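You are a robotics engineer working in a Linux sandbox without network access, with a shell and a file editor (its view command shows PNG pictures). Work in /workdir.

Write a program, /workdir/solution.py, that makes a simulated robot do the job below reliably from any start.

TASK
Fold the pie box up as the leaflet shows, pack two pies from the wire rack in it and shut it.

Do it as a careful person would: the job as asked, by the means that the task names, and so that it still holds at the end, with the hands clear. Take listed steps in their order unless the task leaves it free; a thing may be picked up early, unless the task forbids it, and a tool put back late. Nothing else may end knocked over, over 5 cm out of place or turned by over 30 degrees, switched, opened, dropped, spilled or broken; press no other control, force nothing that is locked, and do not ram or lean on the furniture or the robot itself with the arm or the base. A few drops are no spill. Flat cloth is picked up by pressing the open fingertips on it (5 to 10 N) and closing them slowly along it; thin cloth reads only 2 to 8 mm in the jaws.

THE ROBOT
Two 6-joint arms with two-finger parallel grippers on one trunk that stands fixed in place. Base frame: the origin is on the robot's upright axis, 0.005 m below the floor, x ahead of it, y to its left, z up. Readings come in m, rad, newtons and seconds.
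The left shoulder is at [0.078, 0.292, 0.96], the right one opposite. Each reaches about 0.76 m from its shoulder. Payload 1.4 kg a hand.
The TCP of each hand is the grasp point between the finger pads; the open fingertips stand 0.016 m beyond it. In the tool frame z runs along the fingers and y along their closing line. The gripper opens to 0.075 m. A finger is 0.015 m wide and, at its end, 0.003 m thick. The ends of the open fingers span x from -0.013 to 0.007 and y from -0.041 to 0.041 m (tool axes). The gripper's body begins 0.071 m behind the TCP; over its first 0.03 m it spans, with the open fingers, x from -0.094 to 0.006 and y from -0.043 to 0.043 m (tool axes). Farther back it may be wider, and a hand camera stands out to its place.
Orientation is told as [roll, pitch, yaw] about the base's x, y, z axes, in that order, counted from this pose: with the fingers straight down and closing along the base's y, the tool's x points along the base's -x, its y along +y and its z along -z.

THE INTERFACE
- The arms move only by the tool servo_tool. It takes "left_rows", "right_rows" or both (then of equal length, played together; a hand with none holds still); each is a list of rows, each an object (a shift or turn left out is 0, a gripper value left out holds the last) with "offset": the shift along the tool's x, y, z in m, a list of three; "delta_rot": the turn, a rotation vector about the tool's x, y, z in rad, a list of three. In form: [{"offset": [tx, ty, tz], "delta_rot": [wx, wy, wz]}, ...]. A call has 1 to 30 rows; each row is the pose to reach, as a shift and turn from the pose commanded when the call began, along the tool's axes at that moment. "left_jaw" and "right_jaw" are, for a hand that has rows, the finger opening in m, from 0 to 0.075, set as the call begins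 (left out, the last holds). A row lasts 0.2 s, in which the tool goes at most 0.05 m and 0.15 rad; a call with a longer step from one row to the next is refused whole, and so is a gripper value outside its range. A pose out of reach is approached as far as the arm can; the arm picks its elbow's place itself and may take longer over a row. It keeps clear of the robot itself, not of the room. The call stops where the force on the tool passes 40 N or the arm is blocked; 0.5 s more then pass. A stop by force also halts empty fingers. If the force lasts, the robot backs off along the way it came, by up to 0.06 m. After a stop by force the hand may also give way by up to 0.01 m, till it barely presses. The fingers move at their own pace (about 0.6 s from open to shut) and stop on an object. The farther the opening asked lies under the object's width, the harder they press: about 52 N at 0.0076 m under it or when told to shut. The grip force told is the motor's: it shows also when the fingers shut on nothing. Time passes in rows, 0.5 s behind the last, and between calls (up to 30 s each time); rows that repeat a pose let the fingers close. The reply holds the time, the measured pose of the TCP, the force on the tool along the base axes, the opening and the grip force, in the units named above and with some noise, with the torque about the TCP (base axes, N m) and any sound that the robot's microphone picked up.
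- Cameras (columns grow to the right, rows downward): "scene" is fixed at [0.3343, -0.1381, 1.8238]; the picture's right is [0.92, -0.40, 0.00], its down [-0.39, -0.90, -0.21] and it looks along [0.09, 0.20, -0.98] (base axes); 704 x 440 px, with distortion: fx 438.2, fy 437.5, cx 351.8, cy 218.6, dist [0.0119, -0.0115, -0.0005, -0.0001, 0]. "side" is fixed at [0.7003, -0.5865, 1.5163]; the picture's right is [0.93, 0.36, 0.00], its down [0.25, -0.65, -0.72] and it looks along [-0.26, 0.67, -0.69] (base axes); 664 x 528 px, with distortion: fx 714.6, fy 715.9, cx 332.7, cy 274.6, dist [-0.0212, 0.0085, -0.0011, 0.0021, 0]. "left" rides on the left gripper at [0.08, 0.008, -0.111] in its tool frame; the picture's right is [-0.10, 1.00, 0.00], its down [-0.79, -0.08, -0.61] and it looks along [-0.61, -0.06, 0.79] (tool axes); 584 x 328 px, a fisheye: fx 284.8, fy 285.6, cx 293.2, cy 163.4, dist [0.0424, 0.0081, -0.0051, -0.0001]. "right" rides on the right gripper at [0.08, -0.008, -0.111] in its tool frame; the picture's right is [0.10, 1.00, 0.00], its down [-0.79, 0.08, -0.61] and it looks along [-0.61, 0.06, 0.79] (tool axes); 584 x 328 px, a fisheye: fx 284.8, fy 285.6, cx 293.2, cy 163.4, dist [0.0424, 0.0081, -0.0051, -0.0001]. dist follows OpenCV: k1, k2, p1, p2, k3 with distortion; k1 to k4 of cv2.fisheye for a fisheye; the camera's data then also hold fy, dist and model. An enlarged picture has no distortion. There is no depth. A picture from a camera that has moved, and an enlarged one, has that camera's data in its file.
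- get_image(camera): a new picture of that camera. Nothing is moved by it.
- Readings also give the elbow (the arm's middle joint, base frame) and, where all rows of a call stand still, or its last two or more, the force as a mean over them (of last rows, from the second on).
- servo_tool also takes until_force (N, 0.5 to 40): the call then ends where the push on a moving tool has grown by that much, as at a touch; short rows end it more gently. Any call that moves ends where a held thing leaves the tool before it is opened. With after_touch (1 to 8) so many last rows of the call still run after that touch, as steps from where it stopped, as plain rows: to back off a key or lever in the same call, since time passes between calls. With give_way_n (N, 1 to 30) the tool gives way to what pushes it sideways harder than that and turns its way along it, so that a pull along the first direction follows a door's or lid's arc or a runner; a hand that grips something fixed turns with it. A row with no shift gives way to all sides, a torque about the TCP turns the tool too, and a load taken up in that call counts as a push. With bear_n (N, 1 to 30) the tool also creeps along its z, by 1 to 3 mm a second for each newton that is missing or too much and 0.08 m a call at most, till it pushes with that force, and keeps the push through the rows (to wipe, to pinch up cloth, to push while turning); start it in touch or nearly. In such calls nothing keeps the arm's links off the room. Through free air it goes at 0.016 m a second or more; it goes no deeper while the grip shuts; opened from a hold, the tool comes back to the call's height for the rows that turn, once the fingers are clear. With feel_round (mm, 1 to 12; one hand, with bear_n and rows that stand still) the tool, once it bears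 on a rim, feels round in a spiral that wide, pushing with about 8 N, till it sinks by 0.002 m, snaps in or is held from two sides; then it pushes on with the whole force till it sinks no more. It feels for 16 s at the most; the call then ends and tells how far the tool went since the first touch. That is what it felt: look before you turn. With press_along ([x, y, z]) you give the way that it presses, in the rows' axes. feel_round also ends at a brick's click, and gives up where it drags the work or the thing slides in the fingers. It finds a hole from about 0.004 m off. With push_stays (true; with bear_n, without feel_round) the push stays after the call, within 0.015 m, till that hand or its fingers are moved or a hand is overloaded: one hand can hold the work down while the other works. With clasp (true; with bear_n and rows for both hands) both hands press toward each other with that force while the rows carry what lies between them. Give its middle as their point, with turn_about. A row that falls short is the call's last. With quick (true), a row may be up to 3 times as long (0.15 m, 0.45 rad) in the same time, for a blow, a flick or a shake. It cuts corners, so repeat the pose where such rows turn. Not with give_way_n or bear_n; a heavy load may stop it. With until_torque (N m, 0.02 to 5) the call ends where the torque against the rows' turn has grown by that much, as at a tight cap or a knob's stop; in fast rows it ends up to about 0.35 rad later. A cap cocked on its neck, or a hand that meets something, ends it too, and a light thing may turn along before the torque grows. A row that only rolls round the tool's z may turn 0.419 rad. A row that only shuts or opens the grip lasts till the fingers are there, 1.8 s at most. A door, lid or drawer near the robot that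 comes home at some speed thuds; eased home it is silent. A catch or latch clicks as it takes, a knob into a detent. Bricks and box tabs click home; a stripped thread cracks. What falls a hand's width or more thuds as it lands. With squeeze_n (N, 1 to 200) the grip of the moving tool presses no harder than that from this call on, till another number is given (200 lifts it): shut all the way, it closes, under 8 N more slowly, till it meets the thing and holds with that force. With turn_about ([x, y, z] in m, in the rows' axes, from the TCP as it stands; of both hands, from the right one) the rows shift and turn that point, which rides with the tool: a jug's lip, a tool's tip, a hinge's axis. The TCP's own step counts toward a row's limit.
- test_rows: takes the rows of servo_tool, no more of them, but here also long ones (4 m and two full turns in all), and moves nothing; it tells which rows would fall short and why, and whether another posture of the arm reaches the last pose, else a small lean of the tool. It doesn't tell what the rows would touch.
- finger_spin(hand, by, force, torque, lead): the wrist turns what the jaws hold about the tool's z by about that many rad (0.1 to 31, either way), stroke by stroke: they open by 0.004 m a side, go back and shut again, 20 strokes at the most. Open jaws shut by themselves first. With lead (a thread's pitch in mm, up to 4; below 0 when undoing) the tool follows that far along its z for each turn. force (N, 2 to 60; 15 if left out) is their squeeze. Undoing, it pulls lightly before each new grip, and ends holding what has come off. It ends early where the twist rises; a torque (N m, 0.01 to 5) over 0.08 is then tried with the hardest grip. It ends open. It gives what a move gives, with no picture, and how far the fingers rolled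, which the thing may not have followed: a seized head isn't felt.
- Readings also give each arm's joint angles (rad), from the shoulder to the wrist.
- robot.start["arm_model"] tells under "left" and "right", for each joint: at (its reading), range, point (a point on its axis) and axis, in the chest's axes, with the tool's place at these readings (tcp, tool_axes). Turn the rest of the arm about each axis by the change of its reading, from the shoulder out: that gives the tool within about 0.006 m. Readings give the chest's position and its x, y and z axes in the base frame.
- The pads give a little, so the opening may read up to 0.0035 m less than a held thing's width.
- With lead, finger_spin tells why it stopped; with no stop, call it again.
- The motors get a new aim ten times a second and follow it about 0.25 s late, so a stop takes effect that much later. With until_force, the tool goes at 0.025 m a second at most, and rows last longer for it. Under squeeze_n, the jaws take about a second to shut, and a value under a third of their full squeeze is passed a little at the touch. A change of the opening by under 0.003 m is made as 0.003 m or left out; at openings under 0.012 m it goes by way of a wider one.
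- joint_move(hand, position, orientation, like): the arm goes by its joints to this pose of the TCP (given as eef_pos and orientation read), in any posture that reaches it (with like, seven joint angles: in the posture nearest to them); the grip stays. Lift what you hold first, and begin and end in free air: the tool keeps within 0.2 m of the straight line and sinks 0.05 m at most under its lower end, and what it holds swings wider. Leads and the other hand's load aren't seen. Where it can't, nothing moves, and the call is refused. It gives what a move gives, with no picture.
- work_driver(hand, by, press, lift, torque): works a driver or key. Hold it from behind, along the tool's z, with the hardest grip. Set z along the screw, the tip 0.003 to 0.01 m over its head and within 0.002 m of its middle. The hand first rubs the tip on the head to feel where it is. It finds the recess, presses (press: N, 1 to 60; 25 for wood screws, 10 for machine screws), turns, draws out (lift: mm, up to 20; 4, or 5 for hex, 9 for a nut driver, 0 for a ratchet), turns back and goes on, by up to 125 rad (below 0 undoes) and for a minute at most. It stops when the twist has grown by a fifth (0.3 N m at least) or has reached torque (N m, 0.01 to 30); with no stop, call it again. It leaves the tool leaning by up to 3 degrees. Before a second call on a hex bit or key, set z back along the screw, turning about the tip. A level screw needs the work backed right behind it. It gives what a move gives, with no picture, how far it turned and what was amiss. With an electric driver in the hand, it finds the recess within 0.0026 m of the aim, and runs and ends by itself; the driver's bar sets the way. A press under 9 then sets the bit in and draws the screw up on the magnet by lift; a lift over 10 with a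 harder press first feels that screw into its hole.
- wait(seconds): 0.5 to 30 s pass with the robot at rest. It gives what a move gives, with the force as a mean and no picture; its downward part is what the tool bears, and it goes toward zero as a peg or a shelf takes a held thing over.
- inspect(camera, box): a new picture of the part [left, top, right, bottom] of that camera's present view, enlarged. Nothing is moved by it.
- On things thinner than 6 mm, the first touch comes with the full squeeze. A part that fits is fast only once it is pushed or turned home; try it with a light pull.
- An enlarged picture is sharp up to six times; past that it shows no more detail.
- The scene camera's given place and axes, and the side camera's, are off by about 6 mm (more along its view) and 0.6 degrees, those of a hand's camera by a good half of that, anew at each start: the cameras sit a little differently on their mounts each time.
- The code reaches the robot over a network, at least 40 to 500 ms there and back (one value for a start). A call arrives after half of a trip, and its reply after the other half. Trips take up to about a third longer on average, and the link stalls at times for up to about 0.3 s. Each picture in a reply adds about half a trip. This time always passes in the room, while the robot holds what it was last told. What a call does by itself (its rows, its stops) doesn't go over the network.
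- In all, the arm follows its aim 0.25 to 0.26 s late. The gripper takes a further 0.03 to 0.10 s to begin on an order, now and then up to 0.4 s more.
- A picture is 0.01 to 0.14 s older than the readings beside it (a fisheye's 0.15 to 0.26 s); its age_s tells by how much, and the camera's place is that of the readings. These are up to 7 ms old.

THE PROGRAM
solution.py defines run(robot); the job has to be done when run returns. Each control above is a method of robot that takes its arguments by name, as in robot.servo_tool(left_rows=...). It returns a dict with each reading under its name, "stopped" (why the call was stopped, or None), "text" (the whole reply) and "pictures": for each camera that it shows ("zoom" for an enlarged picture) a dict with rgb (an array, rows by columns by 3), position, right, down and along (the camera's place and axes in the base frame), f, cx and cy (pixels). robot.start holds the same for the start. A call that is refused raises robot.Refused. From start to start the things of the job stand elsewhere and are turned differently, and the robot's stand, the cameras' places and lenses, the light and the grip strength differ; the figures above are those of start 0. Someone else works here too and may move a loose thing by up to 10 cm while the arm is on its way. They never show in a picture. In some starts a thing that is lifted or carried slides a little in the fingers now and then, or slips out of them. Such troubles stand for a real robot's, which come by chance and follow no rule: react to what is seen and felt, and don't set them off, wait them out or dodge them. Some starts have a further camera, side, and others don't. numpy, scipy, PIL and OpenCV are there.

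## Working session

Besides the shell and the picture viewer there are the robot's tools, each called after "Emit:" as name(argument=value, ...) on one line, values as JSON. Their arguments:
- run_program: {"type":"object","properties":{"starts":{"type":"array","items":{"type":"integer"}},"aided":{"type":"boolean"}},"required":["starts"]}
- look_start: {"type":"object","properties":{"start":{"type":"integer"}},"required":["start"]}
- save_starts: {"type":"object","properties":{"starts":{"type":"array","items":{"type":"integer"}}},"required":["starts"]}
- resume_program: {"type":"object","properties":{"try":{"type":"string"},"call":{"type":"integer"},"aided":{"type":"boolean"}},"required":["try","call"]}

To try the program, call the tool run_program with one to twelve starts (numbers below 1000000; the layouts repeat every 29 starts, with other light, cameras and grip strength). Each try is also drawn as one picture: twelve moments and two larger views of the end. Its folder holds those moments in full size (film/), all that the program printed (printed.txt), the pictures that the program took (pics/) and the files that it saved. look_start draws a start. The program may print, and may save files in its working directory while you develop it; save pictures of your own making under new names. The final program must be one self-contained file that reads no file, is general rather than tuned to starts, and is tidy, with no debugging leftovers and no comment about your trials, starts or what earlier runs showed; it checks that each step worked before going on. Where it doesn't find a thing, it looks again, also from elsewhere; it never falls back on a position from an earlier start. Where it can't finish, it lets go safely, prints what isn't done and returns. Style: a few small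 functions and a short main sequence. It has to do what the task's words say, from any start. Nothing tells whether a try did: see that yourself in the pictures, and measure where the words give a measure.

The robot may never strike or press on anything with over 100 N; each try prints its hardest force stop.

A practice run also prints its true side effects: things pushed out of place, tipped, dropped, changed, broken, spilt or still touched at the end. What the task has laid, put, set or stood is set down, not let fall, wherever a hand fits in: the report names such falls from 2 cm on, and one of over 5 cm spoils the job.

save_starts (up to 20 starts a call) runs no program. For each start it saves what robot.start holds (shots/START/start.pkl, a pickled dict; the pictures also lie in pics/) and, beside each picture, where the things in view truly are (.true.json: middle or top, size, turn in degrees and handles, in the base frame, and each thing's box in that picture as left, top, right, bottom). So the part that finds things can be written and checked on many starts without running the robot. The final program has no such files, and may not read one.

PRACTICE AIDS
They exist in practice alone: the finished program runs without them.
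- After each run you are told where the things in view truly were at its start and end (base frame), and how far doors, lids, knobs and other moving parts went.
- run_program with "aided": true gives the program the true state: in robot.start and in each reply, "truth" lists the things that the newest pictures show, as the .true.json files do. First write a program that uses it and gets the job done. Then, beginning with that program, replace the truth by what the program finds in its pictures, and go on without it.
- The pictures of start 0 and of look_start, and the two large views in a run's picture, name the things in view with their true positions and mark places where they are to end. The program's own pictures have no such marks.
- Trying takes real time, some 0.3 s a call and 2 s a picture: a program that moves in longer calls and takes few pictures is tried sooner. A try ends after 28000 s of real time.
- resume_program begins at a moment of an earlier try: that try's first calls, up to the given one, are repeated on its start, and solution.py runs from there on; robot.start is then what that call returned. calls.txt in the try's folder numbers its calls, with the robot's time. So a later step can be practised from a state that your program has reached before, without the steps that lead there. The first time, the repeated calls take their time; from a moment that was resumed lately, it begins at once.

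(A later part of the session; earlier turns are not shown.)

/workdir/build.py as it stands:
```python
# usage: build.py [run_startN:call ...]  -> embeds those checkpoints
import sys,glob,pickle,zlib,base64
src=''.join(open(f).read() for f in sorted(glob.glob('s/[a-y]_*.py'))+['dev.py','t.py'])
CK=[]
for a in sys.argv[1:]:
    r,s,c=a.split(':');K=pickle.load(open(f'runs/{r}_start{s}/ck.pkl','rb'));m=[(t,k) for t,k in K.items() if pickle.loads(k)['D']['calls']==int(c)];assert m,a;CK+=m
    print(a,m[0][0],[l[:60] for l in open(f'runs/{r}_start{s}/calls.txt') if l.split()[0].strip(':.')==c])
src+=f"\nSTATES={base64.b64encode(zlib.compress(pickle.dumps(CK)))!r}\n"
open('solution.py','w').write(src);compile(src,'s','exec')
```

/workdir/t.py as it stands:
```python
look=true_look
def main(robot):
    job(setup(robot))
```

```bash
cd /workdir && ls && wc -l s/*.py dev.py t.py dry.py S.py build.py && cat s/a_geo.py s/b_arm.py s/c_cam.py s/d_box.py
```

```text
CAL.pkl
S.py
build.py
cal1.pkl
cal1.py
cal2.py
cal3.py
cal4.py
cal58.pkl
dev.py
dry.py
last.sh
lay.pkl
lay.py
loc.py
map.pkl
mont.py
old
pics
rect.py
runs
s
shots
sim.py
solution.py
src
start0
t.py
t_curl.py
truth.py
v
x.py
y.py
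  109 s/a_geo.py
  158 s/b_arm.py
   32 s/c_cam.py
  116 s/d_box.py
  231 s/e_rig.py
  228 s/f_see.py
  334 s/g_fold.py
   67 s/h_pies.py
   99 s/i_main.py
   81 dev.py
    3 t.py
   30 dry.py
   53 S.py
    9 build.py
 1550 total
import re
from collections import namedtuple
from contextlib import suppress
from copy import copy
from itertools import product

import cv2
import numpy as np
from numpy.linalg import inv, norm
from scipy.optimize import least_squares
from scipy.spatial.distance import cdist
from scipy.spatial.transform import Rotation

HANDS = ("left", "right")
DOWN = np.diag([-1.0, 1.0, -1.0])


class Trouble(Exception):
    """A step could not be done."""


# ---------------------------------------------------------------- poses

def pose(rot=np.eye(3), at=(0, 0, 0)):
    rot, at = np.asarray(rot), np.asarray(at)
    out = np.zeros(np.broadcast_shapes(rot.shape[:-2], at.shape[:-1]) + (4, 4))
    out[..., :3, :3], out[..., :3, 3], out[..., 3, 3] = rot, at, 1
    return out


def turn(vector):
    """Rotation matrices of rotation vectors."""
    vector = np.asarray(vector, float)
    angle = norm(vector, axis=-1)[..., None, None] + 1e-12
    x, y, z = np.moveaxis(vector, -1, 0)
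    skew = np.stack([0 * x, -z, y, z, 0 * x, -x, -y, x, 0 * x], -1).reshape(x.shape + (3, 3)) / angle
    return np.eye(3) + np.sin(angle) * skew + (1 - np.cos(angle)) * skew @ skew


def rx(deg):
    return turn(np.multiply.outer(np.radians(deg), [1, 0, 0]))


def ry(deg):
    return turn(np.multiply.outer(np.radians(deg), [0, 1, 0]))


def rz(deg):
    return turn(np.multiply.outer(np.radians(deg), [0, 0, 1]))


def rotvec(rot):
    return Rotation.from_matrix(rot).as_rotvec()


def place(frame, points):
    """Points given in a frame, seen from its parent."""
    points = np.asarray(points, float)
    if points.ndim == 1:
        return frame[..., :3, :3] @ points + frame[..., :3, 3]
    return points @ np.swapaxes(frame[..., :3, :3], -1, -2) + frame[..., None, :3, 3]


def moved(frame, edges):
    """Like place, for points that each come with two directions."""
    out = (edges.reshape(-1, 3) @ np.swapaxes(frame[..., :3, :3], -1, -2)).reshape(frame.shape[:-2] + edges.shape)
    out[..., 0, :] += frame[..., None, :3, 3]
    return out


def nudge(twist):
    return pose(turn(twist[3:]), twist[:3])


def unit(vector):
    return vector / (norm(vector, axis=-1, keepdims=True) + 1e-12)


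def heading(vector):
    return np.degrees(np.arctan2(vector[1], vector[0]))


def cos(deg):
    return np.cos(np.radians(deg))


def sin(deg):
    return np.sin(np.radians(deg))


def grid(*ranges):
    return np.stack(np.meshgrid(*ranges), -1).reshape(-1, len(ranges))


def between(a, b, count):
    """So many poses, evenly from one to another."""
    part = np.linspace(0, 1, count)[:, None]
    return pose(a[:3, :3] @ turn(part * rotvec(a[:3, :3].T @ b[:3, :3])), a[:3, 3] + part * (b - a)[:3, 3])


def through(poses, step, swing):
    """Straight moves through the poses, cut into short steps."""
    out = [poses[0]]
    for a, b in zip(poses, poses[1:]):
        count = int(max(norm((b - a)[:3, 3]) / step, norm(rotvec(a[:3, :3].T @ b[:3, :3])) / swing) + 0.999) or 1
        out.extend(between(a, b, count + 1)[1:])
    return np.array(out)


# ---------------------------------------------------------------- arms

JOINTS = [0, 1, 3, 4, 5, 6]
SQUARE = np.radians([0, 0, 90, 90, 90, 0])
LAG_UP = np.array([4.0, 11.0, 6.0, 7.0, 9.5, 6.5]) * 1e-3      # how far friction holds a joint back, rad
LAG_DOWN = -np.array([4.0, 18.0, 7.0, 8.5, 9.5, 6.0]) * 1e-3
STIFFNESS = np.array([80.0, 80, 80, 10, 10, 10])              # of the joints, N m per rad
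PLAY = np.array([3.0, 1.0, 0.0, 0.0, 1.2, 1.0]) * 1e-3         # gear play behind the encoders, rad
LINK_MASS = np.array([1.47, 0.98, 0.47, 0.4, 0.6])
# Unknowns of an arm: its mount (6), joint zeros (6), sag per N m (6), link shifts (15), camera mount (6).
ERROR_MEAN = np.r_[np.zeros(12), 0, 0.8, 0.3, 7, 3, 0, np.zeros(21)] * 1e-3
ERROR_SPREAD = np.r_[[6000] * 3, [10] * 3, 1, 1, 1, 45, 35, 35, 0.01, 0.3, 0.3, 4, 4, 0.01,
                     [900] * 15, [3500] * 3, [4.5] * 3] * 1e-3
# Balls that fill a hand: centre in the tool's frame, radius, and how the ball moves with the opening.
HAND_BALLS = np.array(
    [(x, side * r * 0.6, z, r, side / 2) for side in (-1, 1)
     for z, r, row in [(-15, 7, (0, -24)), (-35, 10, (-3, -22, -41)), (-55, 13, (-5, -32, -60)),
                       (-76, 15, (-8, -40, -72))] for x in row]
    + [(x, y, -88, 20, 0) for x in (-10, -44, -78) for y in (-26, 26)]
    + [(-44, 0, -120, 42, 0), (-44, 0, -166, 42, 0), (86, 0, -119, 30, 0), (35, 0, -122, 18, 0)])


class Arm:
    """Kinematics of one arm: as its motors tell it, and as the cameras show it to be."""

    def __init__(self, hand, start):
        model, chest = start["arm_model"][hand], np.array(start["chest position"])
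        self.hand = hand
        self.zero = np.array(model["at"])[JOINTS]
        self.limits = np.array(model["range"])[JOINTS].T
        self.points = (np.array(model["point"])[JOINTS] + chest) * 1000
        self.axes = unit(np.array(model["axis"])[JOINTS])
        self.tool = pose(turn(rotvec(np.array(model["tool_axes"]).T)), (model["tcp"] + chest) * 1000)
        self.lens = inv(self.tool) @ camera_pose(start["pictures"][hand])
        self.error = ERROR_MEAN.copy()
        self.joints = self.zero.copy()      # as read
        self.goal = self.zero.copy()        # as wanted
        self.order = self.zero.copy()       # as told to the motors
        self.load = np.zeros(6)             # part of the order that makes the tool push
        self.slack = np.zeros(6)            # side of the gear play, -1 to 1
        self.jaw = start[hand + "_grip_width"] * 1000
        tool, pts, axes = self.chain(SQUARE)
        wrist = np.r_[pts[5, :2], pts[4, 2]]
        self.wrist = place(inv(tool), wrist)
        self.foot = np.r_[pts[0, :2], pts[1, 2]]
        self.lengths = norm(np.diff([self.foot, *pts[1:4], wrist], axis=0), axis=1)
        self.crook = np.arcsin(unit(pts[3] - pts[2])[2])
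        self.signs = np.sign([axes[0, 2], axes[4, 0], axes[5, 2]])
        aside = pose(rz(55 if hand == "left" else -40), self.foot)
        self.rest = self.inverse(aside @ pose(DOWN, [260, 0, 10]))

    def chain(self, joints, error=None):
        """Tool pose, joint points and joint axes."""
        frame = pose()
        if error is not None:
            frame = pose(at=self.foot) @ nudge(error[:6]) @ pose(at=-self.foot)
        spins = turn(self.axes * (joints - self.zero)[..., None])
        points, axes = [], []
        for i in range(6):
            if error is not None and i:
                frame = frame @ pose(at=error[15 + 3 * i:18 + 3 * i])
            spin = spins[..., i, :, :]
            frame = frame @ pose(spin, self.points[i] - spin @ self.points[i])
            points.append(place(frame, self.points[i]))
            axes.append(frame[..., :3, :3] @ self.axes[i])
        return frame @ self.tool, np.stack(points, -2), np.stack(axes, -2)

    def weight(self, joints):
        """Torque of the arm's own weight about each joint."""
        tool, points, axes = self.chain(joints)
        ends = np.concatenate([points, tool[..., None, :3, 3]], -2)
        middles = (ends[..., 1:-1, :] + ends[..., 2:, :]) / 2
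        carried = np.triu(np.ones((6, 5)), -1) * LINK_MASS
        moments = carried @ middles - carried.sum(1)[:, None] * points
        return (np.cross(moments, [0, 0, -9.81e-3]) * axes).sum(-1)

    def strain(self, joints, force, point):
        """How far the motors must be led for this point of the tool to push with this force."""
        tool, points, axes = self.chain(joints)
        levers = place(tool, point)[..., None, :] - points
        return (axes * np.cross(levers, force)).sum(-1) / 1000 / STIFFNESS

    def push(self, load, point):
        """The force with which this point of the tool pushes under such a lead."""
        return np.linalg.lstsq(self.strain(self.joints, np.eye(3)[:, None], point).T, load, rcond=None)[0]

    def true(self, joints, slack=0.0, error=None):
        error = self.error if error is None else error
        return self.chain(joints + error[6:12] + error[12:18] * self.weight(joints) - PLAY * slack, error)[0]

    def now(self):
        return self.true(self.joints, self.slack)

    def camera(self, joints, slack, error):
        return self.true(joints, slack, error) @ self.lens @ nudge(error[-6:])

    def inverse(self, tool):
        """Joint angles that the motors would tell for these tool poses."""
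        side, upper, fore, drop = self.lengths
        wrist = place(tool, self.wrist) - self.foot
        yaw = np.arctan2(wrist[..., 1], wrist[..., 0])
        rot = rz(-np.degrees(yaw)) @ tool[..., :3, :3] @ DOWN
        pitch = np.arctan2(rot[..., 0, 2], rot[..., 2, 2])
        roll = -np.arcsin(np.clip(rot[..., 1, 2], -1, 1))
        spin = np.arctan2(rot[..., 1, 0], rot[..., 1, 1])
        out = norm(wrist[..., :2], axis=-1) - side + drop * np.sin(pitch)
        up = wrist[..., 2] + drop * np.cos(pitch)
        stretch = (out ** 2 + up ** 2 - upper ** 2 - fore ** 2) / (2 * upper * fore)
        bend = np.arccos(np.clip(stretch, -1, 1)) - np.maximum(stretch - 1, 0)
        lean = np.arctan2(out, up) - np.arctan2(fore * np.sin(bend), upper + fore * np.cos(bend))
        elbow = bend + self.crook
        return np.stack([self.signs[0] * yaw, lean, elbow, pitch + np.pi - lean - elbow,
                         np.pi / 2 + self.signs[1] * roll, self.signs[2] * spin], -1)

    def solve(self, tool):
        """Joint readings at which the tool truly has these poses."""
        ideal = self.inverse(tool)
        joints = ideal - self.error[6:12]
        for _ in range(3):
            joints[..., 2] = np.maximum(joints[..., 2], self.crook + 0.15)
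            zeroed = self.chain(joints + self.error[6:12])[0]
            joints = self.inverse(tool @ inv(self.true(joints)) @ zeroed) - self.error[6:12]
        return joints

    def leeway(self, joints):
        """Least distance of the joints from their ends and from a straight elbow, rad."""
        ends = np.minimum(joints - self.limits[0], self.limits[1] - joints).min(-1)
        return np.minimum(ends, (joints[..., 2] - self.crook - 0.2) / 2)

    def balls(self, joints, width):
        """Centres and radii of balls that fill the hand and the arm."""
        tool, points, _ = self.chain(joints + self.error[6:12], self.error)
        spread = np.multiply.outer(width, np.outer(HAND_BALLS[:, 4], [0, 1, 0]))
        limbs = [points[..., i, :] * (1 - part) + points[..., i + 1, :] * part
                 for i, part in [(1, 0.5), (2, 0), (2, 0.3), (2, 0.55), (2, 0.8), (3, 0), (4, 0)]]
        centres = np.concatenate([place(tool, HAND_BALLS[:, :3] + spread), np.stack(limbs, -2)], -2)
        return centres, np.r_[HAND_BALLS[:, 3], [42] * 6, 58]

    def orders(self, track, load, count):
        """What to tell the motors in so many rows: each joint is led by as much as friction and load hold it back."""
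        part = np.linspace(0, 1, count + 1)[1:]
        track = np.stack([np.interp(part * len(track), range(len(track) + 1), one)
                          for one in np.vstack([self.goal, track]).T], -1)
        lead = np.clip(self.order - self.load - self.goal, LAG_DOWN, LAG_UP)
        last, leads = self.goal if self.load.any() else self.joints, []
        for joints in track:
            moved = np.abs(joints - last) > 0.0015
            lead = np.where(moved, np.where(joints > last, LAG_UP, LAG_DOWN), lead)
            last = np.where(moved, joints, last)
            leads.append(lead)
        return track + leads + self.load + part[:, None] * (load - self.load)

    def fits_rows(self, orders):
        tools = self.chain(np.vstack([self.order, orders]))[0]
        steps = inv(tools[:-1]) @ tools[1:]
        return norm(steps[:, :3, 3], axis=1).max() < 48 and norm(rotvec(steps[:, :3, :3]), axis=1).max() < 0.147


# ---------------------------------------------------------------- cameras

def camera_pose(picture):
    axes = np.array([picture["right"], picture["down"], picture["along"]]).T
    return pose(turn(rotvec(axes)), np.array(picture["position"]) * 1000)


def pixels(picture, points):
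    """Where points given in the camera's frame show in its picture."""
    x, y, z = np.moveaxis(points, -1, 0)
    k = picture.get("dist")
    if picture.get("model") == "fisheye":
        radius = np.hypot(x, y) + 1e-9
        angle = np.arctan2(radius, z)
        scale = angle * np.polyval([*k[::-1], 1], np.minimum(angle, 1.4) ** 2) / radius
        x, y = x * scale, y * scale
    else:
        x, y = x / np.maximum(z, 1), y / np.maximum(z, 1)
        if k is not None:
            r = np.minimum(x * x + y * y, 1.5)
            scale = np.polyval([k[4], k[1], k[0], 1], r)
            x, y = (x * scale + 2 * k[2] * x * y + k[3] * (r + 2 * x * x),
                    y * scale + 2 * k[3] * x * y + k[2] * (r + 2 * y * y))
    return np.stack([picture["cx"] + picture["f"] * x, picture["cy"] + picture.get("fy", picture["f"]) * y], -1)


def sample(image, spots):
    spots = np.clip(spots, -9999, 9999).astype(np.float32)
    return cv2.remap(image, spots[..., 0], spots[..., 1], cv2.INTER_LINEAR,
                     borderMode=cv2.BORDER_CONSTANT, borderValue=(np.nan,) * 4)


# ---------------------------------------------------------------- the box

# The blank in its own frame: x toward the front wall, z up from the middle of the card's thickness.
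Panel = namedtuple("Panel", "parent hinge outward outline")
CARD = 1.6      # half of the card's thickness


def blank():
    def band(start, end, width, end_width=None):
        return [(start, -width), (end, -(end_width or width)), (end, end_width or width), (start, width)]
    side = [(-66, 81.5), (66, 81.5), (66, 132.3), (-66, 132.3)]
    ear = [(65.7, 84.5), (124.5, 84.5), (124.5, 120.5), (104.7, 130.3), (65.7, 130.3)]
    wing = [(-240.8, 77), (-225.3, 119.8), (-173.8, 119.8), (-145, 102), (-135.9, 94.5), (-129, 85), (-127.2, 77)]
    panels = {"base": Panel(None, (0, 0), 0, band(-69, 69, 81.5)),
              "front wall": Panel("base", (69, 0), 0, band(69, 120, 82.7)),
              "wall top": Panel("front wall", (120, 0), 0, band(120, 126.5, 79)),
              "inner wall": Panel("wall top", (126.5, 0), 0, band(126.5, 173.8, 79, 76)),
              "back wall": Panel("base", (-69, 0), 180, band(-69, -120.2, 81.5)),
              "lid": Panel("back wall", (-120.2, 0), 180, band(-120.2, -248, 77)),
              "flap": Panel("lid", (-248, 0), 180, band(-248, -291, 72.3, 60.4))}
    for name, y in (("left", -1), ("right", 1)):
        panels[name + " side"] = Panel("base", (0, 81.5 * y), 90 * y, np.multiply(side, [1, y]))
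        panels[name + " wing"] = Panel("lid", (-199, 77 * y), 90 * y, np.multiply(wing, [1, y]))
        for end, x in (("front", 1), ("back", -1)):
            panels[f"{name} {end} ear"] = Panel(name + " side", (65.7 * x, 107 * y), 90 - 90 * x, np.multiply(ear, [x, y]))
    return panels


def rim(outline, spacing=7):
    """Points along an outline, and its direction at each, counterclockwise."""
    corners = np.c_[outline, np.zeros(len(outline))][::int(np.sign(cv2.contourArea(np.float32(outline), True)))]
    return np.array([(a + (b - a) * part, unit(b - a)) for a, b in zip(corners, np.roll(corners, -1, 0))
                     for part in np.linspace(0, 1, 2 * round(norm(b - a) / spacing) + 1)[1::2]])


def cut_edges(panels):
    """For each panel the rim of both faces where no other panel joins it."""
    def free(point, along):
        beside = (point + 1.5 * np.cross(along, [0, 0, 1]))[:2]
        return all(cv2.pointPolygonTest(np.float32(panel.outline), beside, False) < 0 for panel in panels.values())
    edges = {name: np.array([(point + [0, 0, face * CARD], along * face, [0, 0, face]) for point, along in rim(panel.outline)
                             if free(point, along) for face in (1, -1)]) for name, panel in panels.items()}
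    return {name: edge for name, edge in edges.items() if len(edge)}


PANELS = blank()
EDGES = cut_edges(PANELS)


def solid(frame, corners):
    """The upright block round points of a frame: the way into its own frame, and its half sizes."""
    low, high = np.min(corners, 0), np.max(corners, 0)
    return inv(frame @ pose(at=(low + high) / 2)), (high - low) / 2


def clearance(centres, radii, solids):
    """Least gap between a set of balls and the blocks."""
    gaps = []
    for inward, half in solids:
        beyond = np.abs(place(inward, centres)) - half
        gaps.append((norm(np.maximum(beyond, 0), axis=-1) + np.minimum(beyond.max(-1), 0) - radii).min(-1))
    return np.min(gaps, 0)


class Box:
    """Where the box lies and how far each of its creases is folded."""

    def __init__(self, frame, angles={}):
        self.frame = frame
        self.angles = {**dict.fromkeys(PANELS, 0.0), **angles}

    def folded(self, angles, part=1):
        """The same box with some creases taken that part of the way to new angles."""
        return Box(self.frame, {name: now + part * (angles.get(name, now) - now) for name, now in self.angles.items()})

    def hinge(self, name):
        """A frame on the panel's crease: x along the unfolded panel, z toward the side it folds to."""
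        panel = PANELS[name]
        return self.panel(panel.parent) @ pose(rz(panel.outward), [*panel.hinge, 0])

    def panel(self, name):
        """Takes the panel's points from the flat blank to where they are."""
        if name == "base":
            return self.frame
        panel = PANELS[name]
        return self.hinge(name) @ pose(ry(-self.angles[name])) @ inv(pose(rz(panel.outward), [*panel.hinge, 0]))

    def length(self, name):
        panel = PANELS[name]
        return (np.subtract(panel.outline, panel.hinge) @ [cos(panel.outward), sin(panel.outward)]).max()

    def corners(self, name, z=CARD):
        return place(self.panel(name), [(x, y, z) for x, y in PANELS[name].outline])

    def solids(self, but=()):
        return [solid(self.panel(name), [(x, y, z) for x, y in panel.outline for z in (-CARD, CARD)])
                for name, panel in PANELS.items() if name not in but]

    def edges(self):
        """Points on the cut edges, each with the edge's direction and the normal of its face."""
        parts = [moved(self.panel(name), edge) for name, edge in EDGES.items()]
        batch = np.broadcast_shapes(*(part.shape[:-3] for part in parts))
        return np.concatenate([np.broadcast_to(part, batch + part.shape[-3:]) for part in parts], -3)

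    def shown(self, edges, eye):
        """Which edge points face an eye, with their face or their cut, and are hidden by no panel."""
        points, along, normals = np.moveaxis(edges, -2, 0)
        sight = unit(eye - points)
        shown = ((sight * normals).sum(-1) > 0) | ((sight * np.cross(along, normals)).sum(-1) > 0.6)
        for inward, half in self.solids():
            near, far = place(inward, points + 4 * sight), place(inward, eye[None])
            part = near[..., 2:] / (near[..., 2:] - far[..., 2:] + 1e-9)
            shown = shown & ((part[..., 0] < 0) | (np.abs(near + part * (far - near)) > half).any(-1))
        return shown
```

```bash
cd /workdir && cat s/e_rig.py
```

```text
# ---------------------------------------------------------------- moving

Aim = namedtuple("Aim", "tool point width")     # pose of a hand, its point that touches, its opening
Plan = namedtuple("Plan", "cost hand way aims centres radii")
TIP = 14.5
TRUNK = solid(pose(), [(-100, -420, 0), (175, 420, 915)])
COLUMN = solid(pose(), [(-100, -90, 0), (90, 90, 915)])
BEAM = grid([-30, 45, 120], range(-390, 400, 60), [880])       # middles of balls that fill the top of the trunk
TABLE_HEIGHT = 735      # of a common table: the search for the blank begins there


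def fingers(frame, at, roll, width, pitch, flip, tip=0):
    """A hand that points down a frame's z and closes along its x, then rolls about y and leans toward its camera.

    The finger on the low side of x (tip -1), that on the high side (1) or their middle (0) ends at the given point.
    """
    point = np.array([np.clip(pitch, -5.5, 6.5) * abs(tip), tip * flip * width / 2, TIP])
    return Aim(frame @ pose(ry(-roll) @ rz(-90 * flip) @ DOWN @ ry(-pitch), at) @ pose(at=-point), point, width)


def raised(aim, height):
    return aim._replace(tool=pose(at=[0, 0, height]) @ aim.tool)


def drawn_back(aim, way):
    return aim._replace(tool=aim.tool @ pose(at=[0, 0, -way]))


class Rig:
    """The robot with its two arms, and what it knows of the table."""

    def __init__(self, robot):
        self.robot = robot
        self.arms = {hand: Arm(hand, robot.start) for hand in HANDS}
        self.mounts = {name: pose() for name in robot.start["pictures"] if name not in HANDS}      # errors of the fixed cameras
        self.box = Box(pose(at=[0, 0, TABLE_HEIGHT]))
        self.brink = self.leaflet = self.rack = None
        self.pies = []
        self.clicks = 0
        self.carrying = False
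        self.adrift = False
        self.read(robot.start)

    def read(self, reply):
        self.reply = reply
        self.clicks += reply["text"].count("click")
        for hand, arm in self.arms.items():
            joints = np.array(reply[hand + "_joint angles"])[JOINTS]
            arm.slack = np.clip(arm.slack + (joints - arm.joints) / 0.004, -1, 1)
            arm.joints, arm.jaw = joints, reply[hand + "_grip_width"] * 1000
        note(self, reply)
        return reply

    def view(self, camera, around=None):
        """A new picture; a fixed camera's can be enlarged round some points."""
        balls = [arm.balls(arm.joints, arm.jaw) for arm in self.arms.values()] + [(BEAM, [70] * len(BEAM))]
        if around is None:
            picture = self.robot.get_image(camera=camera)["pictures"][camera]
        else:
            whole = self.robot.start["pictures"][camera]
            spots = pixels(whole, place(inv(self.mounts[camera] @ camera_pose(whole)), around))
            size = np.array(whole["rgb"].shape[1::-1])
            corner = np.clip(spots.min(0), 0, size - 40)
            part = np.r_[corner, np.clip(spots.max(0), corner + 40, size)].astype(int).tolist()
            picture = self.robot.inspect(camera=camera, box=part)["pictures"]["zoom"]
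        arm = self.arms.get(camera)
        where = arm.camera(arm.joints, arm.slack, arm.error) if arm else self.mounts[camera] @ camera_pose(picture)
        return View(picture, where, *map(np.concatenate, zip(*balls)))

    def obstacles(self, but=()):
        things = {"leaflet": solid(self.leaflet @ pose(ry(15)), [(0, -215, 0), (200, 215, 300)]),
                  "rack": solid(self.rack, [(-96, -62, -20), (96, 62, 3)])}
        things.update((index, solid(pie, [(-25, -47, -7), (25, 47, 16)])) for index, pie in enumerate(self.pies))
        return [block for name, block in things.items() if name not in but]

    def send(self, orders, options):
        """One call to the robot, with joint angles for both arms in each row."""
        for (hand, arm), part in zip(self.arms.items(), orders.swapaxes(0, 1)):
            if hand + "_rows" in options or (part != arm.order).any():
                options[hand + "_rows"] = [
                    {"offset": (step[:3, 3] / 1000).tolist(), "delta_rot": rotvec(step[:3, :3]).tolist()}
                    for step in inv(arm.chain(arm.order)[0]) @ arm.chain(part)[0]]
                arm.order = part[-1]
        return self.read(self.robot.servo_tool(**options))

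    def play(self, tracks, loads={}, **options):
        """Run joint tracks together, in at least a row for each entry, while the loads change evenly."""
        count = max(map(len, tracks.values()))
        for count in range(count, 400):
            leads = {hand: self.arms[hand].orders(track, loads.get(hand, 0), count) for hand, track in tracks.items()}
            if all(self.arms[hand].fits_rows(leads[hand]) for hand in tracks):
                break
        for hand, track in tracks.items():
            self.arms[hand].goal, self.arms[hand].load, options[hand + "_rows"] = track[-1], loads.get(hand, np.zeros(6)), []
        orders = np.stack([leads.get(hand, [arm.order] * count) for hand, arm in self.arms.items()], 1)
        while len(orders):
            reply = self.send(orders[:30], options)
            if not reply["stopped"] and "out of reach" not in reply["text"]:
                orders = orders[30:]
                continue
            for arm in self.arms.values():
                arm.order, self.adrift = arm.joints, True
            slip = re.search(r"row (\d+).*left the tool", reply["stopped"] or "")
            if not slip or self.carrying:
                raise Trouble(reply["stopped"] or "a move fell short")
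            orders = orders[int(slip[1]) - 1:]       # card has only sprung off a finger: go on from there
            orders = np.concatenate([np.linspace([arm.joints for arm in self.arms.values()], orders[0], 6)[1:-1], orders])

    def track(self, hand, aims, step, swing):
        arm = self.arms[hand]
        track = arm.solve(through([arm.true(arm.goal)] + [aim.tool for aim in aims], step, swing)[1:])
        if arm.leeway(track).min() < 0:
            raise Trouble("out of reach")
        return track

    def move(self, hand, *aims, push=(0, 0, 0), jaw=None, squeeze=200, step=20, swing=0.12):
        """Go straight through the aims, pushing at the last with a force given in the box's axes."""
        track = self.track(hand, aims, step, swing)
        load = self.arms[hand].strain(track[-1], self.box.frame[:3, :3] @ push, aims[-1].point)
        options = {} if jaw is None else {hand + "_jaw": min(jaw, 75) / 1000, "squeeze_n": squeeze}
        self.play({hand: track}, {hand: load}, **options)

    def force(self, most=17, **paths):
        """Go through aims against springy card: the motors are led by as much as the card bends the arms."""
        for aims in zip(*paths.values()):
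            aims = {self.arms[hand]: aim for hand, aim in zip(paths, aims)}
            for _ in range(3):
                loads = {arm.hand: arm.load + arm.goal - arm.joints for arm in aims}
                if any(norm(arm.push(loads[arm.hand], aim.point)) > most for arm, aim in aims.items()):
                    raise Trouble("the card is jammed")
                jaws = {arm.hand + "_jaw": aim.width / 1000 for arm, aim in aims.items() if abs(aim.width - arm.jaw) > 3}
                self.play({arm.hand: self.track(arm.hand, [aim], 8, 0.07) for arm, aim in aims.items()}, loads, squeeze_n=200, **jaws)
                if all(norm((arm.now() - aim.tool)[:3, 3]) < 7 for arm, aim in aims.items()):
                    break
            rep("force", *paths, snap=True)

    def grip(self, hand, jaw, squeeze=200):
        arm = self.arms[hand]
        self.play({hand: arm.goal[None]}, {hand: arm.load}, squeeze_n=squeeze, **{hand + "_jaw": jaw / 1000})
        return arm.jaw

    def wait(self, seconds):
        self.read(self.robot.wait(seconds=seconds))

    def press(self, hand, aim, push, beside=None):
        """Set the fingertip down gently, then bear on it."""
        self.move(hand, beside or raised(aim, 10))
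        self.move(hand, aim, step=3, jaw=aim.width and aim.width + 3)
        self.move(hand, aim, aim, aim, push=push)

    def let_go(self):
        """After trouble: take the push off both hands and open them a little where they are."""
        for hand, arm in self.arms.items():
            with suppress(Trouble):
                self.play({hand: np.array([arm.joints] * 4)}, squeeze_n=200, **{hand + "_jaw": min(arm.jaw + 15, 75) / 1000})

    def regain(self):
        """A stop leaves it unsure what the motors were last told; a move by the joints settles that."""
        for hand, arm in self.arms.items():
            tool = arm.chain(arm.order)[0]
            with suppress(self.robot.Refused):
                self.read(self.robot.joint_move(
                    hand=hand, position=(tool[:3, 3] / 1000).tolist(), like=np.insert(arm.order, 2, 0).tolist(),
                    orientation=Rotation.from_matrix(tool[:3, :3] @ DOWN).as_euler("xyz").tolist()))
        self.adrift = False

    def aloft(self, hand, joints):
        """The way straight up until the hand is over everything; it leans where its wrist can bend no more."""
        arm = self.arms[hand]
        tool, (centres, radii) = arm.true(joints), arm.balls(joints, 75)
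        top = max(self.box.frame[2, 3] + 50, *(self.box.corners(name)[:, 2].max() for name in PANELS))
        rise = max(top + 45 - (centres[:, 2] - radii).min(), 1)
        tools = through([tool, pose(at=[0, 0, rise]) @ tool], 20, 1)
        for _ in range(5):
            track = arm.solve(tools)
            excess = np.maximum(track[:, 3:4] - max(joints[3], arm.limits[1, 3] - 0.08), 0)
            tools[:, :3, :3] = turn(-0.7 * excess * arm.chain(track)[2][:, 3]) @ tools[:, :3, :3]
        return track[:max(1, np.argmin(np.r_[arm.leeway(track), 0] > 0.03))]

    def travel(self, goals, **jaws):
        """Take the hands up, across and down to these joint angles."""
        ups = {hand: self.aloft(hand, self.arms[hand].goal) for hand in goals}
        downs = {hand: self.aloft(hand, goals[hand])[::-1] for hand in goals}
        self.play(ups)
        if self.adrift:
            self.regain()
        count = max(int(np.abs(ups[hand][-1] - downs[hand][0]).sum() / 0.18) + 2 for hand in goals)
        self.play({hand: np.vstack([np.linspace(ups[hand][-1], downs[hand][0], count), downs[hand]]) for hand in goals},
                  **{hand + "_jaw": jaw / 1000 for hand, jaw in jaws.items()}, **{"squeeze_n": 200} if jaws else {})

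    def approach(self, **aims):
        """Bring the hands to these aims, and a hand without one out of the way."""
        self.travel({hand: arm.solve(aims[hand].tool) if hand in aims else arm.rest for hand, arm in self.arms.items()},
                    **{hand: aim.width for hand, aim in aims.items()})

    def plans(self, hand, aims_of, *choices, touching=(), boxes=(), down=0, dislike=lambda *way: 0):
        """The ways to do a move that the arm can reach, also while it is led to press down; the roomiest first."""
        arm, ways = self.arms[hand], list(product(*choices))
        aims = [aims_of(*way) for way in ways]
        tools, points, widths = (np.array(part) for part in zip(*(zip(*each) for each in aims)))
        joints = arm.solve(tools)
        led = joints + arm.strain(joints, [0, 0, -down], points[0, 0])
        (centres, radii), (ordered, _) = arm.balls(joints, widths), arm.balls(led, widths)
        table = solid(self.box.frame, [(-2000, -2000, -500), (2000, 2000, 0)])
        card = [(np.array([inward for inward, _ in each]), each[0][1]) for each in zip(*(box.solids(touching) for box in boxes or [self.box]))]
        jumps = np.abs(np.diff(joints, axis=1, append=joints[:, -1:])).max(-1) > 2
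        room = np.array([np.minimum(arm.leeway(joints) - jumps, arm.leeway(led) + 0.02) * 150 - 5,
                         np.minimum(clearance(centres, radii, [TRUNK]), clearance(ordered, radii, [TRUNK])),
                         clearance(centres, radii, card) * 2,
                         clearance(centres, radii, [table, *self.obstacles(touching)])]).min(-1)
        cost = np.exp(-room / 8).sum(0) + [dislike(*way) for way in ways]
        return [Plan(cost[i], hand, ways[i], aims[i], np.r_[centres[i], ordered[i, :1]], radii)
                for i in np.argsort(cost) if room[:2, i].min() > 0]


def best(*options):
    """The cheapest plan, or pair of plans that keep clear of each other; an option lists the plans for one hand or for both."""
    def cost(plans):
        if len(plans) == 1:
            return plans[0].cost
        one, other = plans
        gaps = cdist(one.centres.reshape(-1, 3), other.centres.reshape(-1, 3))
        gap = (gaps - np.resize(one.radii, len(gaps))[:, None] - np.resize(other.radii, gaps.shape[1])).min()
        return one.cost + other.cost + np.exp((12 - gap) / 8) + np.exp((20 - gap) / 25)
    chosen = min((plans for first, *rest in options for plans in product(first[:8], *rest)), key=cost, default=None)
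    if not chosen:
        raise Trouble("out of reach")
    rep("plan %.2f %s" % (cost(chosen), [(p.hand[0], round(float(p.cost), 2), p.way) for p in chosen]), plain=True)
    return cost(chosen), *chosen
```

```bash
cd /workdir && cat s/f_see.py
```

```text
# ---------------------------------------------------------------- seeing

Marks = namedtuple("Marks", "index spots normals")      # edge points, where they show, and the way across the edge there
# What tells a thing from its surroundings: mixes of the logarithms of red, green and blue, and of thin grey lines.
PALE = [(0, 0, 1, 0), (-1, 0, 1, 0)]
WOODEN = [(0, 0.5, 0, 0), (0, 1, -1, 0)]
BAKED = [(0.5, 0, -0.25, 0)]
WIRY, STEEL = [(0, 0, 0, 1.5)], [(-1, 0, 1, 0)]
PIE, RACK = (50, 94), (189, 122)


def adjust(misfit, spread):
    """The values, of about this spread, that make the misfits least; gross misfits count little."""
    def costs(values):
        errors = misfit(values * spread)
        return np.r_[errors / (1 + errors ** 2) ** 0.35, values]
    return least_squares(costs, np.zeros(len(spread)), ftol=1e-4, max_nfev=30).x * spread


class View:
    """A picture and where it was taken from; the balls that fill the robot are blotted out."""

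    def __init__(self, picture, camera, centres, radii):
        self.picture, self.camera = picture, camera
        shade = np.log(cv2.GaussianBlur(picture["rgb"].astype(np.float32), (0, 0), 0.7) + 8)
        brush = np.ones([int(picture["f"] / 220) * 2 + 1] * 2)
        self.shade = np.dstack([shade, cv2.dilate(cv2.morphologyEx(shade[..., 2] - shade[..., 0], cv2.MORPH_TOPHAT, brush), brush)])
        for centre, radius in zip(place(inv(camera), centres), radii):
            if centre[2] > 0.3 * norm(centre) and norm(centre) > 1.5 * radius:
                cv2.circle(self.shade, np.int32(pixels(picture, centre)), int(picture["f"] * radius / norm(centre)), (np.nan,) * 4, -1)

    def spots(self, points):
        return pixels(self.picture, place(inv(self.camera), points))

    def across(self, edges):
        """Where edge points show, and the step of a millimetre out of their faces, in pixels."""
        spots = self.spots(edges[..., 0, :])
        along = unit(self.spots(edges[..., 0, :] + edges[..., 1, :]) - spots)
        scale = self.picture["f"] / norm(edges[..., 0, :] - self.camera[:3, 3], axis=-1, keepdims=True)
        return spots, along[..., ::-1] * [-1, 1] * scale

    def contrast(self, edges, tints, reach):
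        """For each of a batch of outlines, the share of it where both tints are stronger inside than outside."""
        spots, out = self.across(edges)
        step = (sample(self.shade, spots - reach * out) - sample(self.shade, spots + reach * out)) @ np.transpose(tints)
        return np.nan_to_num(np.clip(step.min(-1) / 0.2, 0, 1), nan=0.15).mean(-1)

    def marks(self, box, reach):
        """The sharpest drop in blue within so many pixels of each edge point that shows."""
        edges = box.edges()
        index = np.flatnonzero(box.shown(edges, self.camera[:3, 3]))
        spots, out = self.across(edges[index])
        normals, ways = unit(out), np.arange(-reach - 1.5, reach + 1.6, 0.25)
        blue = sample(self.shade, spots[:, None] + normals[:, None] * ways[:, None])[..., 2]
        drop = np.nan_to_num(np.exp(blue[:, :-8]) - np.exp(blue[:, 8:])) / np.exp(blue.max(1, keepdims=True))
        peak = drop.argmax(1)
        good = (drop.max(1) > 0.07) & (peak > 0) & (peak < drop.shape[1] - 1)
        return Marks(index[good], (spots + normals * ways[peak + 4, None])[good], normals[good])

    def misfit(self, marks, edges, camera):
        """By how many pixels the edge points would miss their marks from there."""
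        return ((pixels(self.picture, place(inv(camera), edges[marks.index, 0])) - marks.spots) * marks.normals).sum(-1)

    def align(self, box, swing):
        """Correct the camera's place, which may be turned by so many degrees, by how it shows the flat blank."""
        edges = box.edges()
        turns = pose(turn(np.radians(grid(*[np.linspace(-swing, swing, count) for count in (27, 27, 5)]))))
        self.camera = self.camera @ turns[self.contrast(moved(self.camera @ inv(self.camera @ turns), edges[::6]), PALE, 6).argmax()]
        for reach in (12, 7, 4, 2):
            marks = self.marks(box, reach)
            self.camera = self.camera @ nudge(adjust(lambda twist: self.misfit(marks, edges, self.camera @ nudge(twist)) * 3 / reach,
                                                     np.repeat([10, 0.03], 3)))


def search(views, edges, tints, batches, reach, rise=0):
    """The frame, among batches of them and then round the best, in which an outline shows best, and how well."""
    def scores(frames):
        return np.mean([view.contrast(moved(frames, edges), tints, reach) for view in views], 0)
    frames = np.array([batch[scores(batch).argmax()] for batch in batches])
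    for step in (reach / 2, reach / 4, reach / 6):
        frame, reach = frames[scores(frames).argmax()], max(2 * step, 1.5)
        steps = grid(*[range(-3, 4)] * 3, range(-rise, rise + 1)) * step
        frames = pose(turn(steps[:, :1] * [0, 0, 1 / norm(edges[:, 0], axis=1).max()]) @ frame[:3, :3], frame[:3, 3] + steps[:, 1:])
    return frames[scores(frames).argmax()], scores(frames).max()


def oblong(length, width):
    return np.multiply([(-1, -1), (1, -1), (1, 1), (-1, 1)], (length / 2, width / 2))


def straight(length):
    """An edge along y, with its thing on the high side of x."""
    return np.array([((0, y, 0), (0, -1, 0)) for y in np.linspace(-length / 2, length / 2, 50)])


def find_blank(views):
    places = grid(range(220, 700, 12), range(-350, 450, 12), [TABLE_HEIGHT])
    return search(views, Box(pose()).edges()[::8], PALE, (pose(rz(angle), places) for angle in range(0, 360, 4)), 9, rise=5)


def find_brink(views, box):
    """The table's edge between the robot and the box."""
    return search(views, straight(1300), WOODEN, (pose(rz(angle), box[:3, 3]) @ pose(at=grid(range(-450, -60, 8), [0], [0]))
                                                  for angle in range(-70, 71)), 30)


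def find_leaflet(views, box, brink):
    """The lower edge of the leaflet that stands behind the box."""
    places = place(pose(brink[:3, :3], box[:3, 3]), grid(range(150, 420, 6), range(-300, 301, 15), [0]))
    return search(views, rim(np.add(oblong(120, 410), (60, 0)), 10)[np.r_[:12, 53:106]], PALE, (pose(rz(angle) @ brink[:3, :3], places) for angle in range(-30, 31, 2)), 9)


def nearby(frame, shift, step, angles):
    places = place(frame, grid(*[np.arange(-shift, shift + 1, step)] * 2, [0]))
    return (pose(rz(angle) @ frame[:3, :3], places) for angle in angles)


def spot_rack(views, height):
    return search(views, rim(oblong(*RACK) * 1.05, 14), WIRY, nearby(pose(at=[520, 0, height + 10]), 450, 9, range(0, 180, 7)), 9)


def find_rack(views, frame, shift):
    """The rack's bright frame and wires."""
    wires = np.concatenate([rim(oblong(*RACK), 9), rim(oblong(*RACK) * [0.965, 0.945], 9) * [[1], [-1]]])
    return search(views, wires, STEEL, nearby(frame, shift, 3, np.arange(-shift, shift + 1, 5) / 2), 1.8)


def find_pie(views, frame, shift):
    return search(views, rim(oblong(*PIE)), BAKED, nearby(frame, shift, 5, range(0, 180, 8)), 7)


def viewpoint(target, rot, distance):
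    """A hand whose camera has the target in sight, above the fingers."""
    return Aim(pose(rot @ DOWN, target) @ pose(at=[distance * sin(19) - 80, 0, 111 - distance * cos(19)]), np.zeros(3), 0)


def tour(rig, hand, count=16):
    """Pictures of the blank from many postures of an arm, with its joint angles and gear play at each."""
    arm = rig.arms[hand]

    def aims(spin, tilt, roll, x, distance):
        target = place(rig.box.frame, [x, 0, 0])
        return [viewpoint(target, rz(heading(target - arm.foot)) @ ry(-tilt) @ rx(roll) @ rz(spin), distance)]
    ways = [plan.way for plan in rig.plans(hand, aims, range(-100, 101, 25), (-15, 0, 15, 30, 45), range(-40, 41, 20),
                                           (-140, -60, 20), (250, 310)) if plan.cost < 0.2]
    shots = []
    for way in sorted(map(tuple, np.random.default_rng(0).permutation(ways)[:count])):
        rig.approach(**{hand: aims(*way)[0]})
        rig.wait(0.5)
        shots.append((rig.view(hand), arm.joints, arm.slack))
    return tuple(map(np.array, zip(*shots)))


def calibrate(rig, tours):
    """Find the arms' errors and the blank's place from what the hand cameras saw; gives the share of the edges that fit."""
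    box, arms = rig.box, rig.arms.values()
    edges = box.edges()

    def cameras(values):
        frame = box.frame @ pose(rz(values[-1]), values[-4:-1])
        for arm, error, (_, joints, slack) in zip(arms, ERROR_MEAN + values[:-4].reshape(2, -1), tours):
            yield from box.frame @ inv(frame) @ arm.camera(joints, slack, error)

    def misfit(values):
        return np.concatenate([view.misfit(mark, edges, camera) for view, mark, camera in zip(views, marks, cameras(values))])
    views = [view for seen, *_ in tours for view in seen]
    for view in views:
        view.align(box, 9)
    for noise in (8, 2):
        marks = [view.marks(box, 3) for view in views]
        values = adjust(lambda values: misfit(values) / noise, np.r_[ERROR_SPREAD, ERROR_SPREAD, 12, 12, 15, 0.6])
        for view, camera in zip(views, cameras(values)):
            view.camera = camera
    for arm, error in zip(arms, values[:-4].reshape(2, -1)):
        arm.error = ERROR_MEAN + error
    rig.box = Box(box.frame @ pose(rz(values[-1]), values[-4:-1]))
    return np.mean(np.abs(misfit(values)) < 1.5)


def around(frame, length, width, middle=0):
    return place(frame, grid([middle - length / 2, middle + length / 2], [-width / 2, width / 2], [0, 40]))


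def survey(rig):
    """Find the things on the table, then measure the errors of arms and cameras against the flat blank."""
    rig.approach()
    views = [rig.view(camera) for camera in rig.mounts]
    frame, seen = find_blank(views)
    rig.box, (rig.brink, _), (rig.rack, _) = Box(frame), find_brink(views, frame), spot_rack(views, frame[2, 3])
    rig.leaflet, _ = find_leaflet(views, frame, rig.brink)
    if seen < 0.3:
        raise Trouble("no blank in sight")
    fit = calibrate(rig, [tour(rig, hand) for hand in HANDS])
    rep("calibrated %.2f %.2f" % (seen, fit), plain=True)
    rig.approach()
    for camera, before in zip(rig.mounts, views):
        view = rig.view(camera, around(rig.box.frame, 520, 320, -58))
        view.align(rig.box, 2)
        rig.mounts[camera] = view.camera @ inv(camera_pose(view.picture))
    rig.rack[2, 3] = rig.box.frame[2, 3] + 10
    rig.pies = [rig.rack @ pose(at=[x, 0, 10]) for x in (-44, 44)]
    look_at_rack(rig)


def look_at_rack(rig):
    views = [rig.view(camera, around(rig.rack, 300, 260)) for camera in rig.mounts]
    before, (rig.rack, seen) = rig.rack, find_rack(views, rig.rack, 45)
    rep("rack %.2f" % seen, plain=True)
    rig.pies = [find_pie(views, rig.rack @ inv(before) @ pie, 20)[0] if norm((pie - before)[:3, 3]) < 70 else pie for pie in rig.pies]


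def lookout(rig, hand):
    """A hand beside the box that looks down at it and hides little of it from the other cameras."""
    side = 1 if hand == "left" else -1
    target = place(rig.box.frame, [-35, 0, 20]) + [0, 50 * side, 0]
    return rig.plans(hand, lambda roll, spin, distance: [viewpoint(target, rz(spin) @ rx(-side * roll), distance)],
                     (45, 35, 25, 10), (0, 20, -20), (460, 400),
                     dislike=lambda roll, spin, distance: (abs(spin) - roll - distance / 10) / 100)[0].aims[0]


def box_views(rig):
    rig.approach(**{hand: lookout(rig, hand) for hand in HANDS})
    points = np.concatenate([rig.box.edges()[::10, 0] + margin for margin in grid([-30, 30], [-30, 30], [0])])
    views = [rig.view(camera, points) for camera in rig.mounts]
    rig.wait(0.5)
    return views + [rig.view(hand) for hand in HANDS]
```

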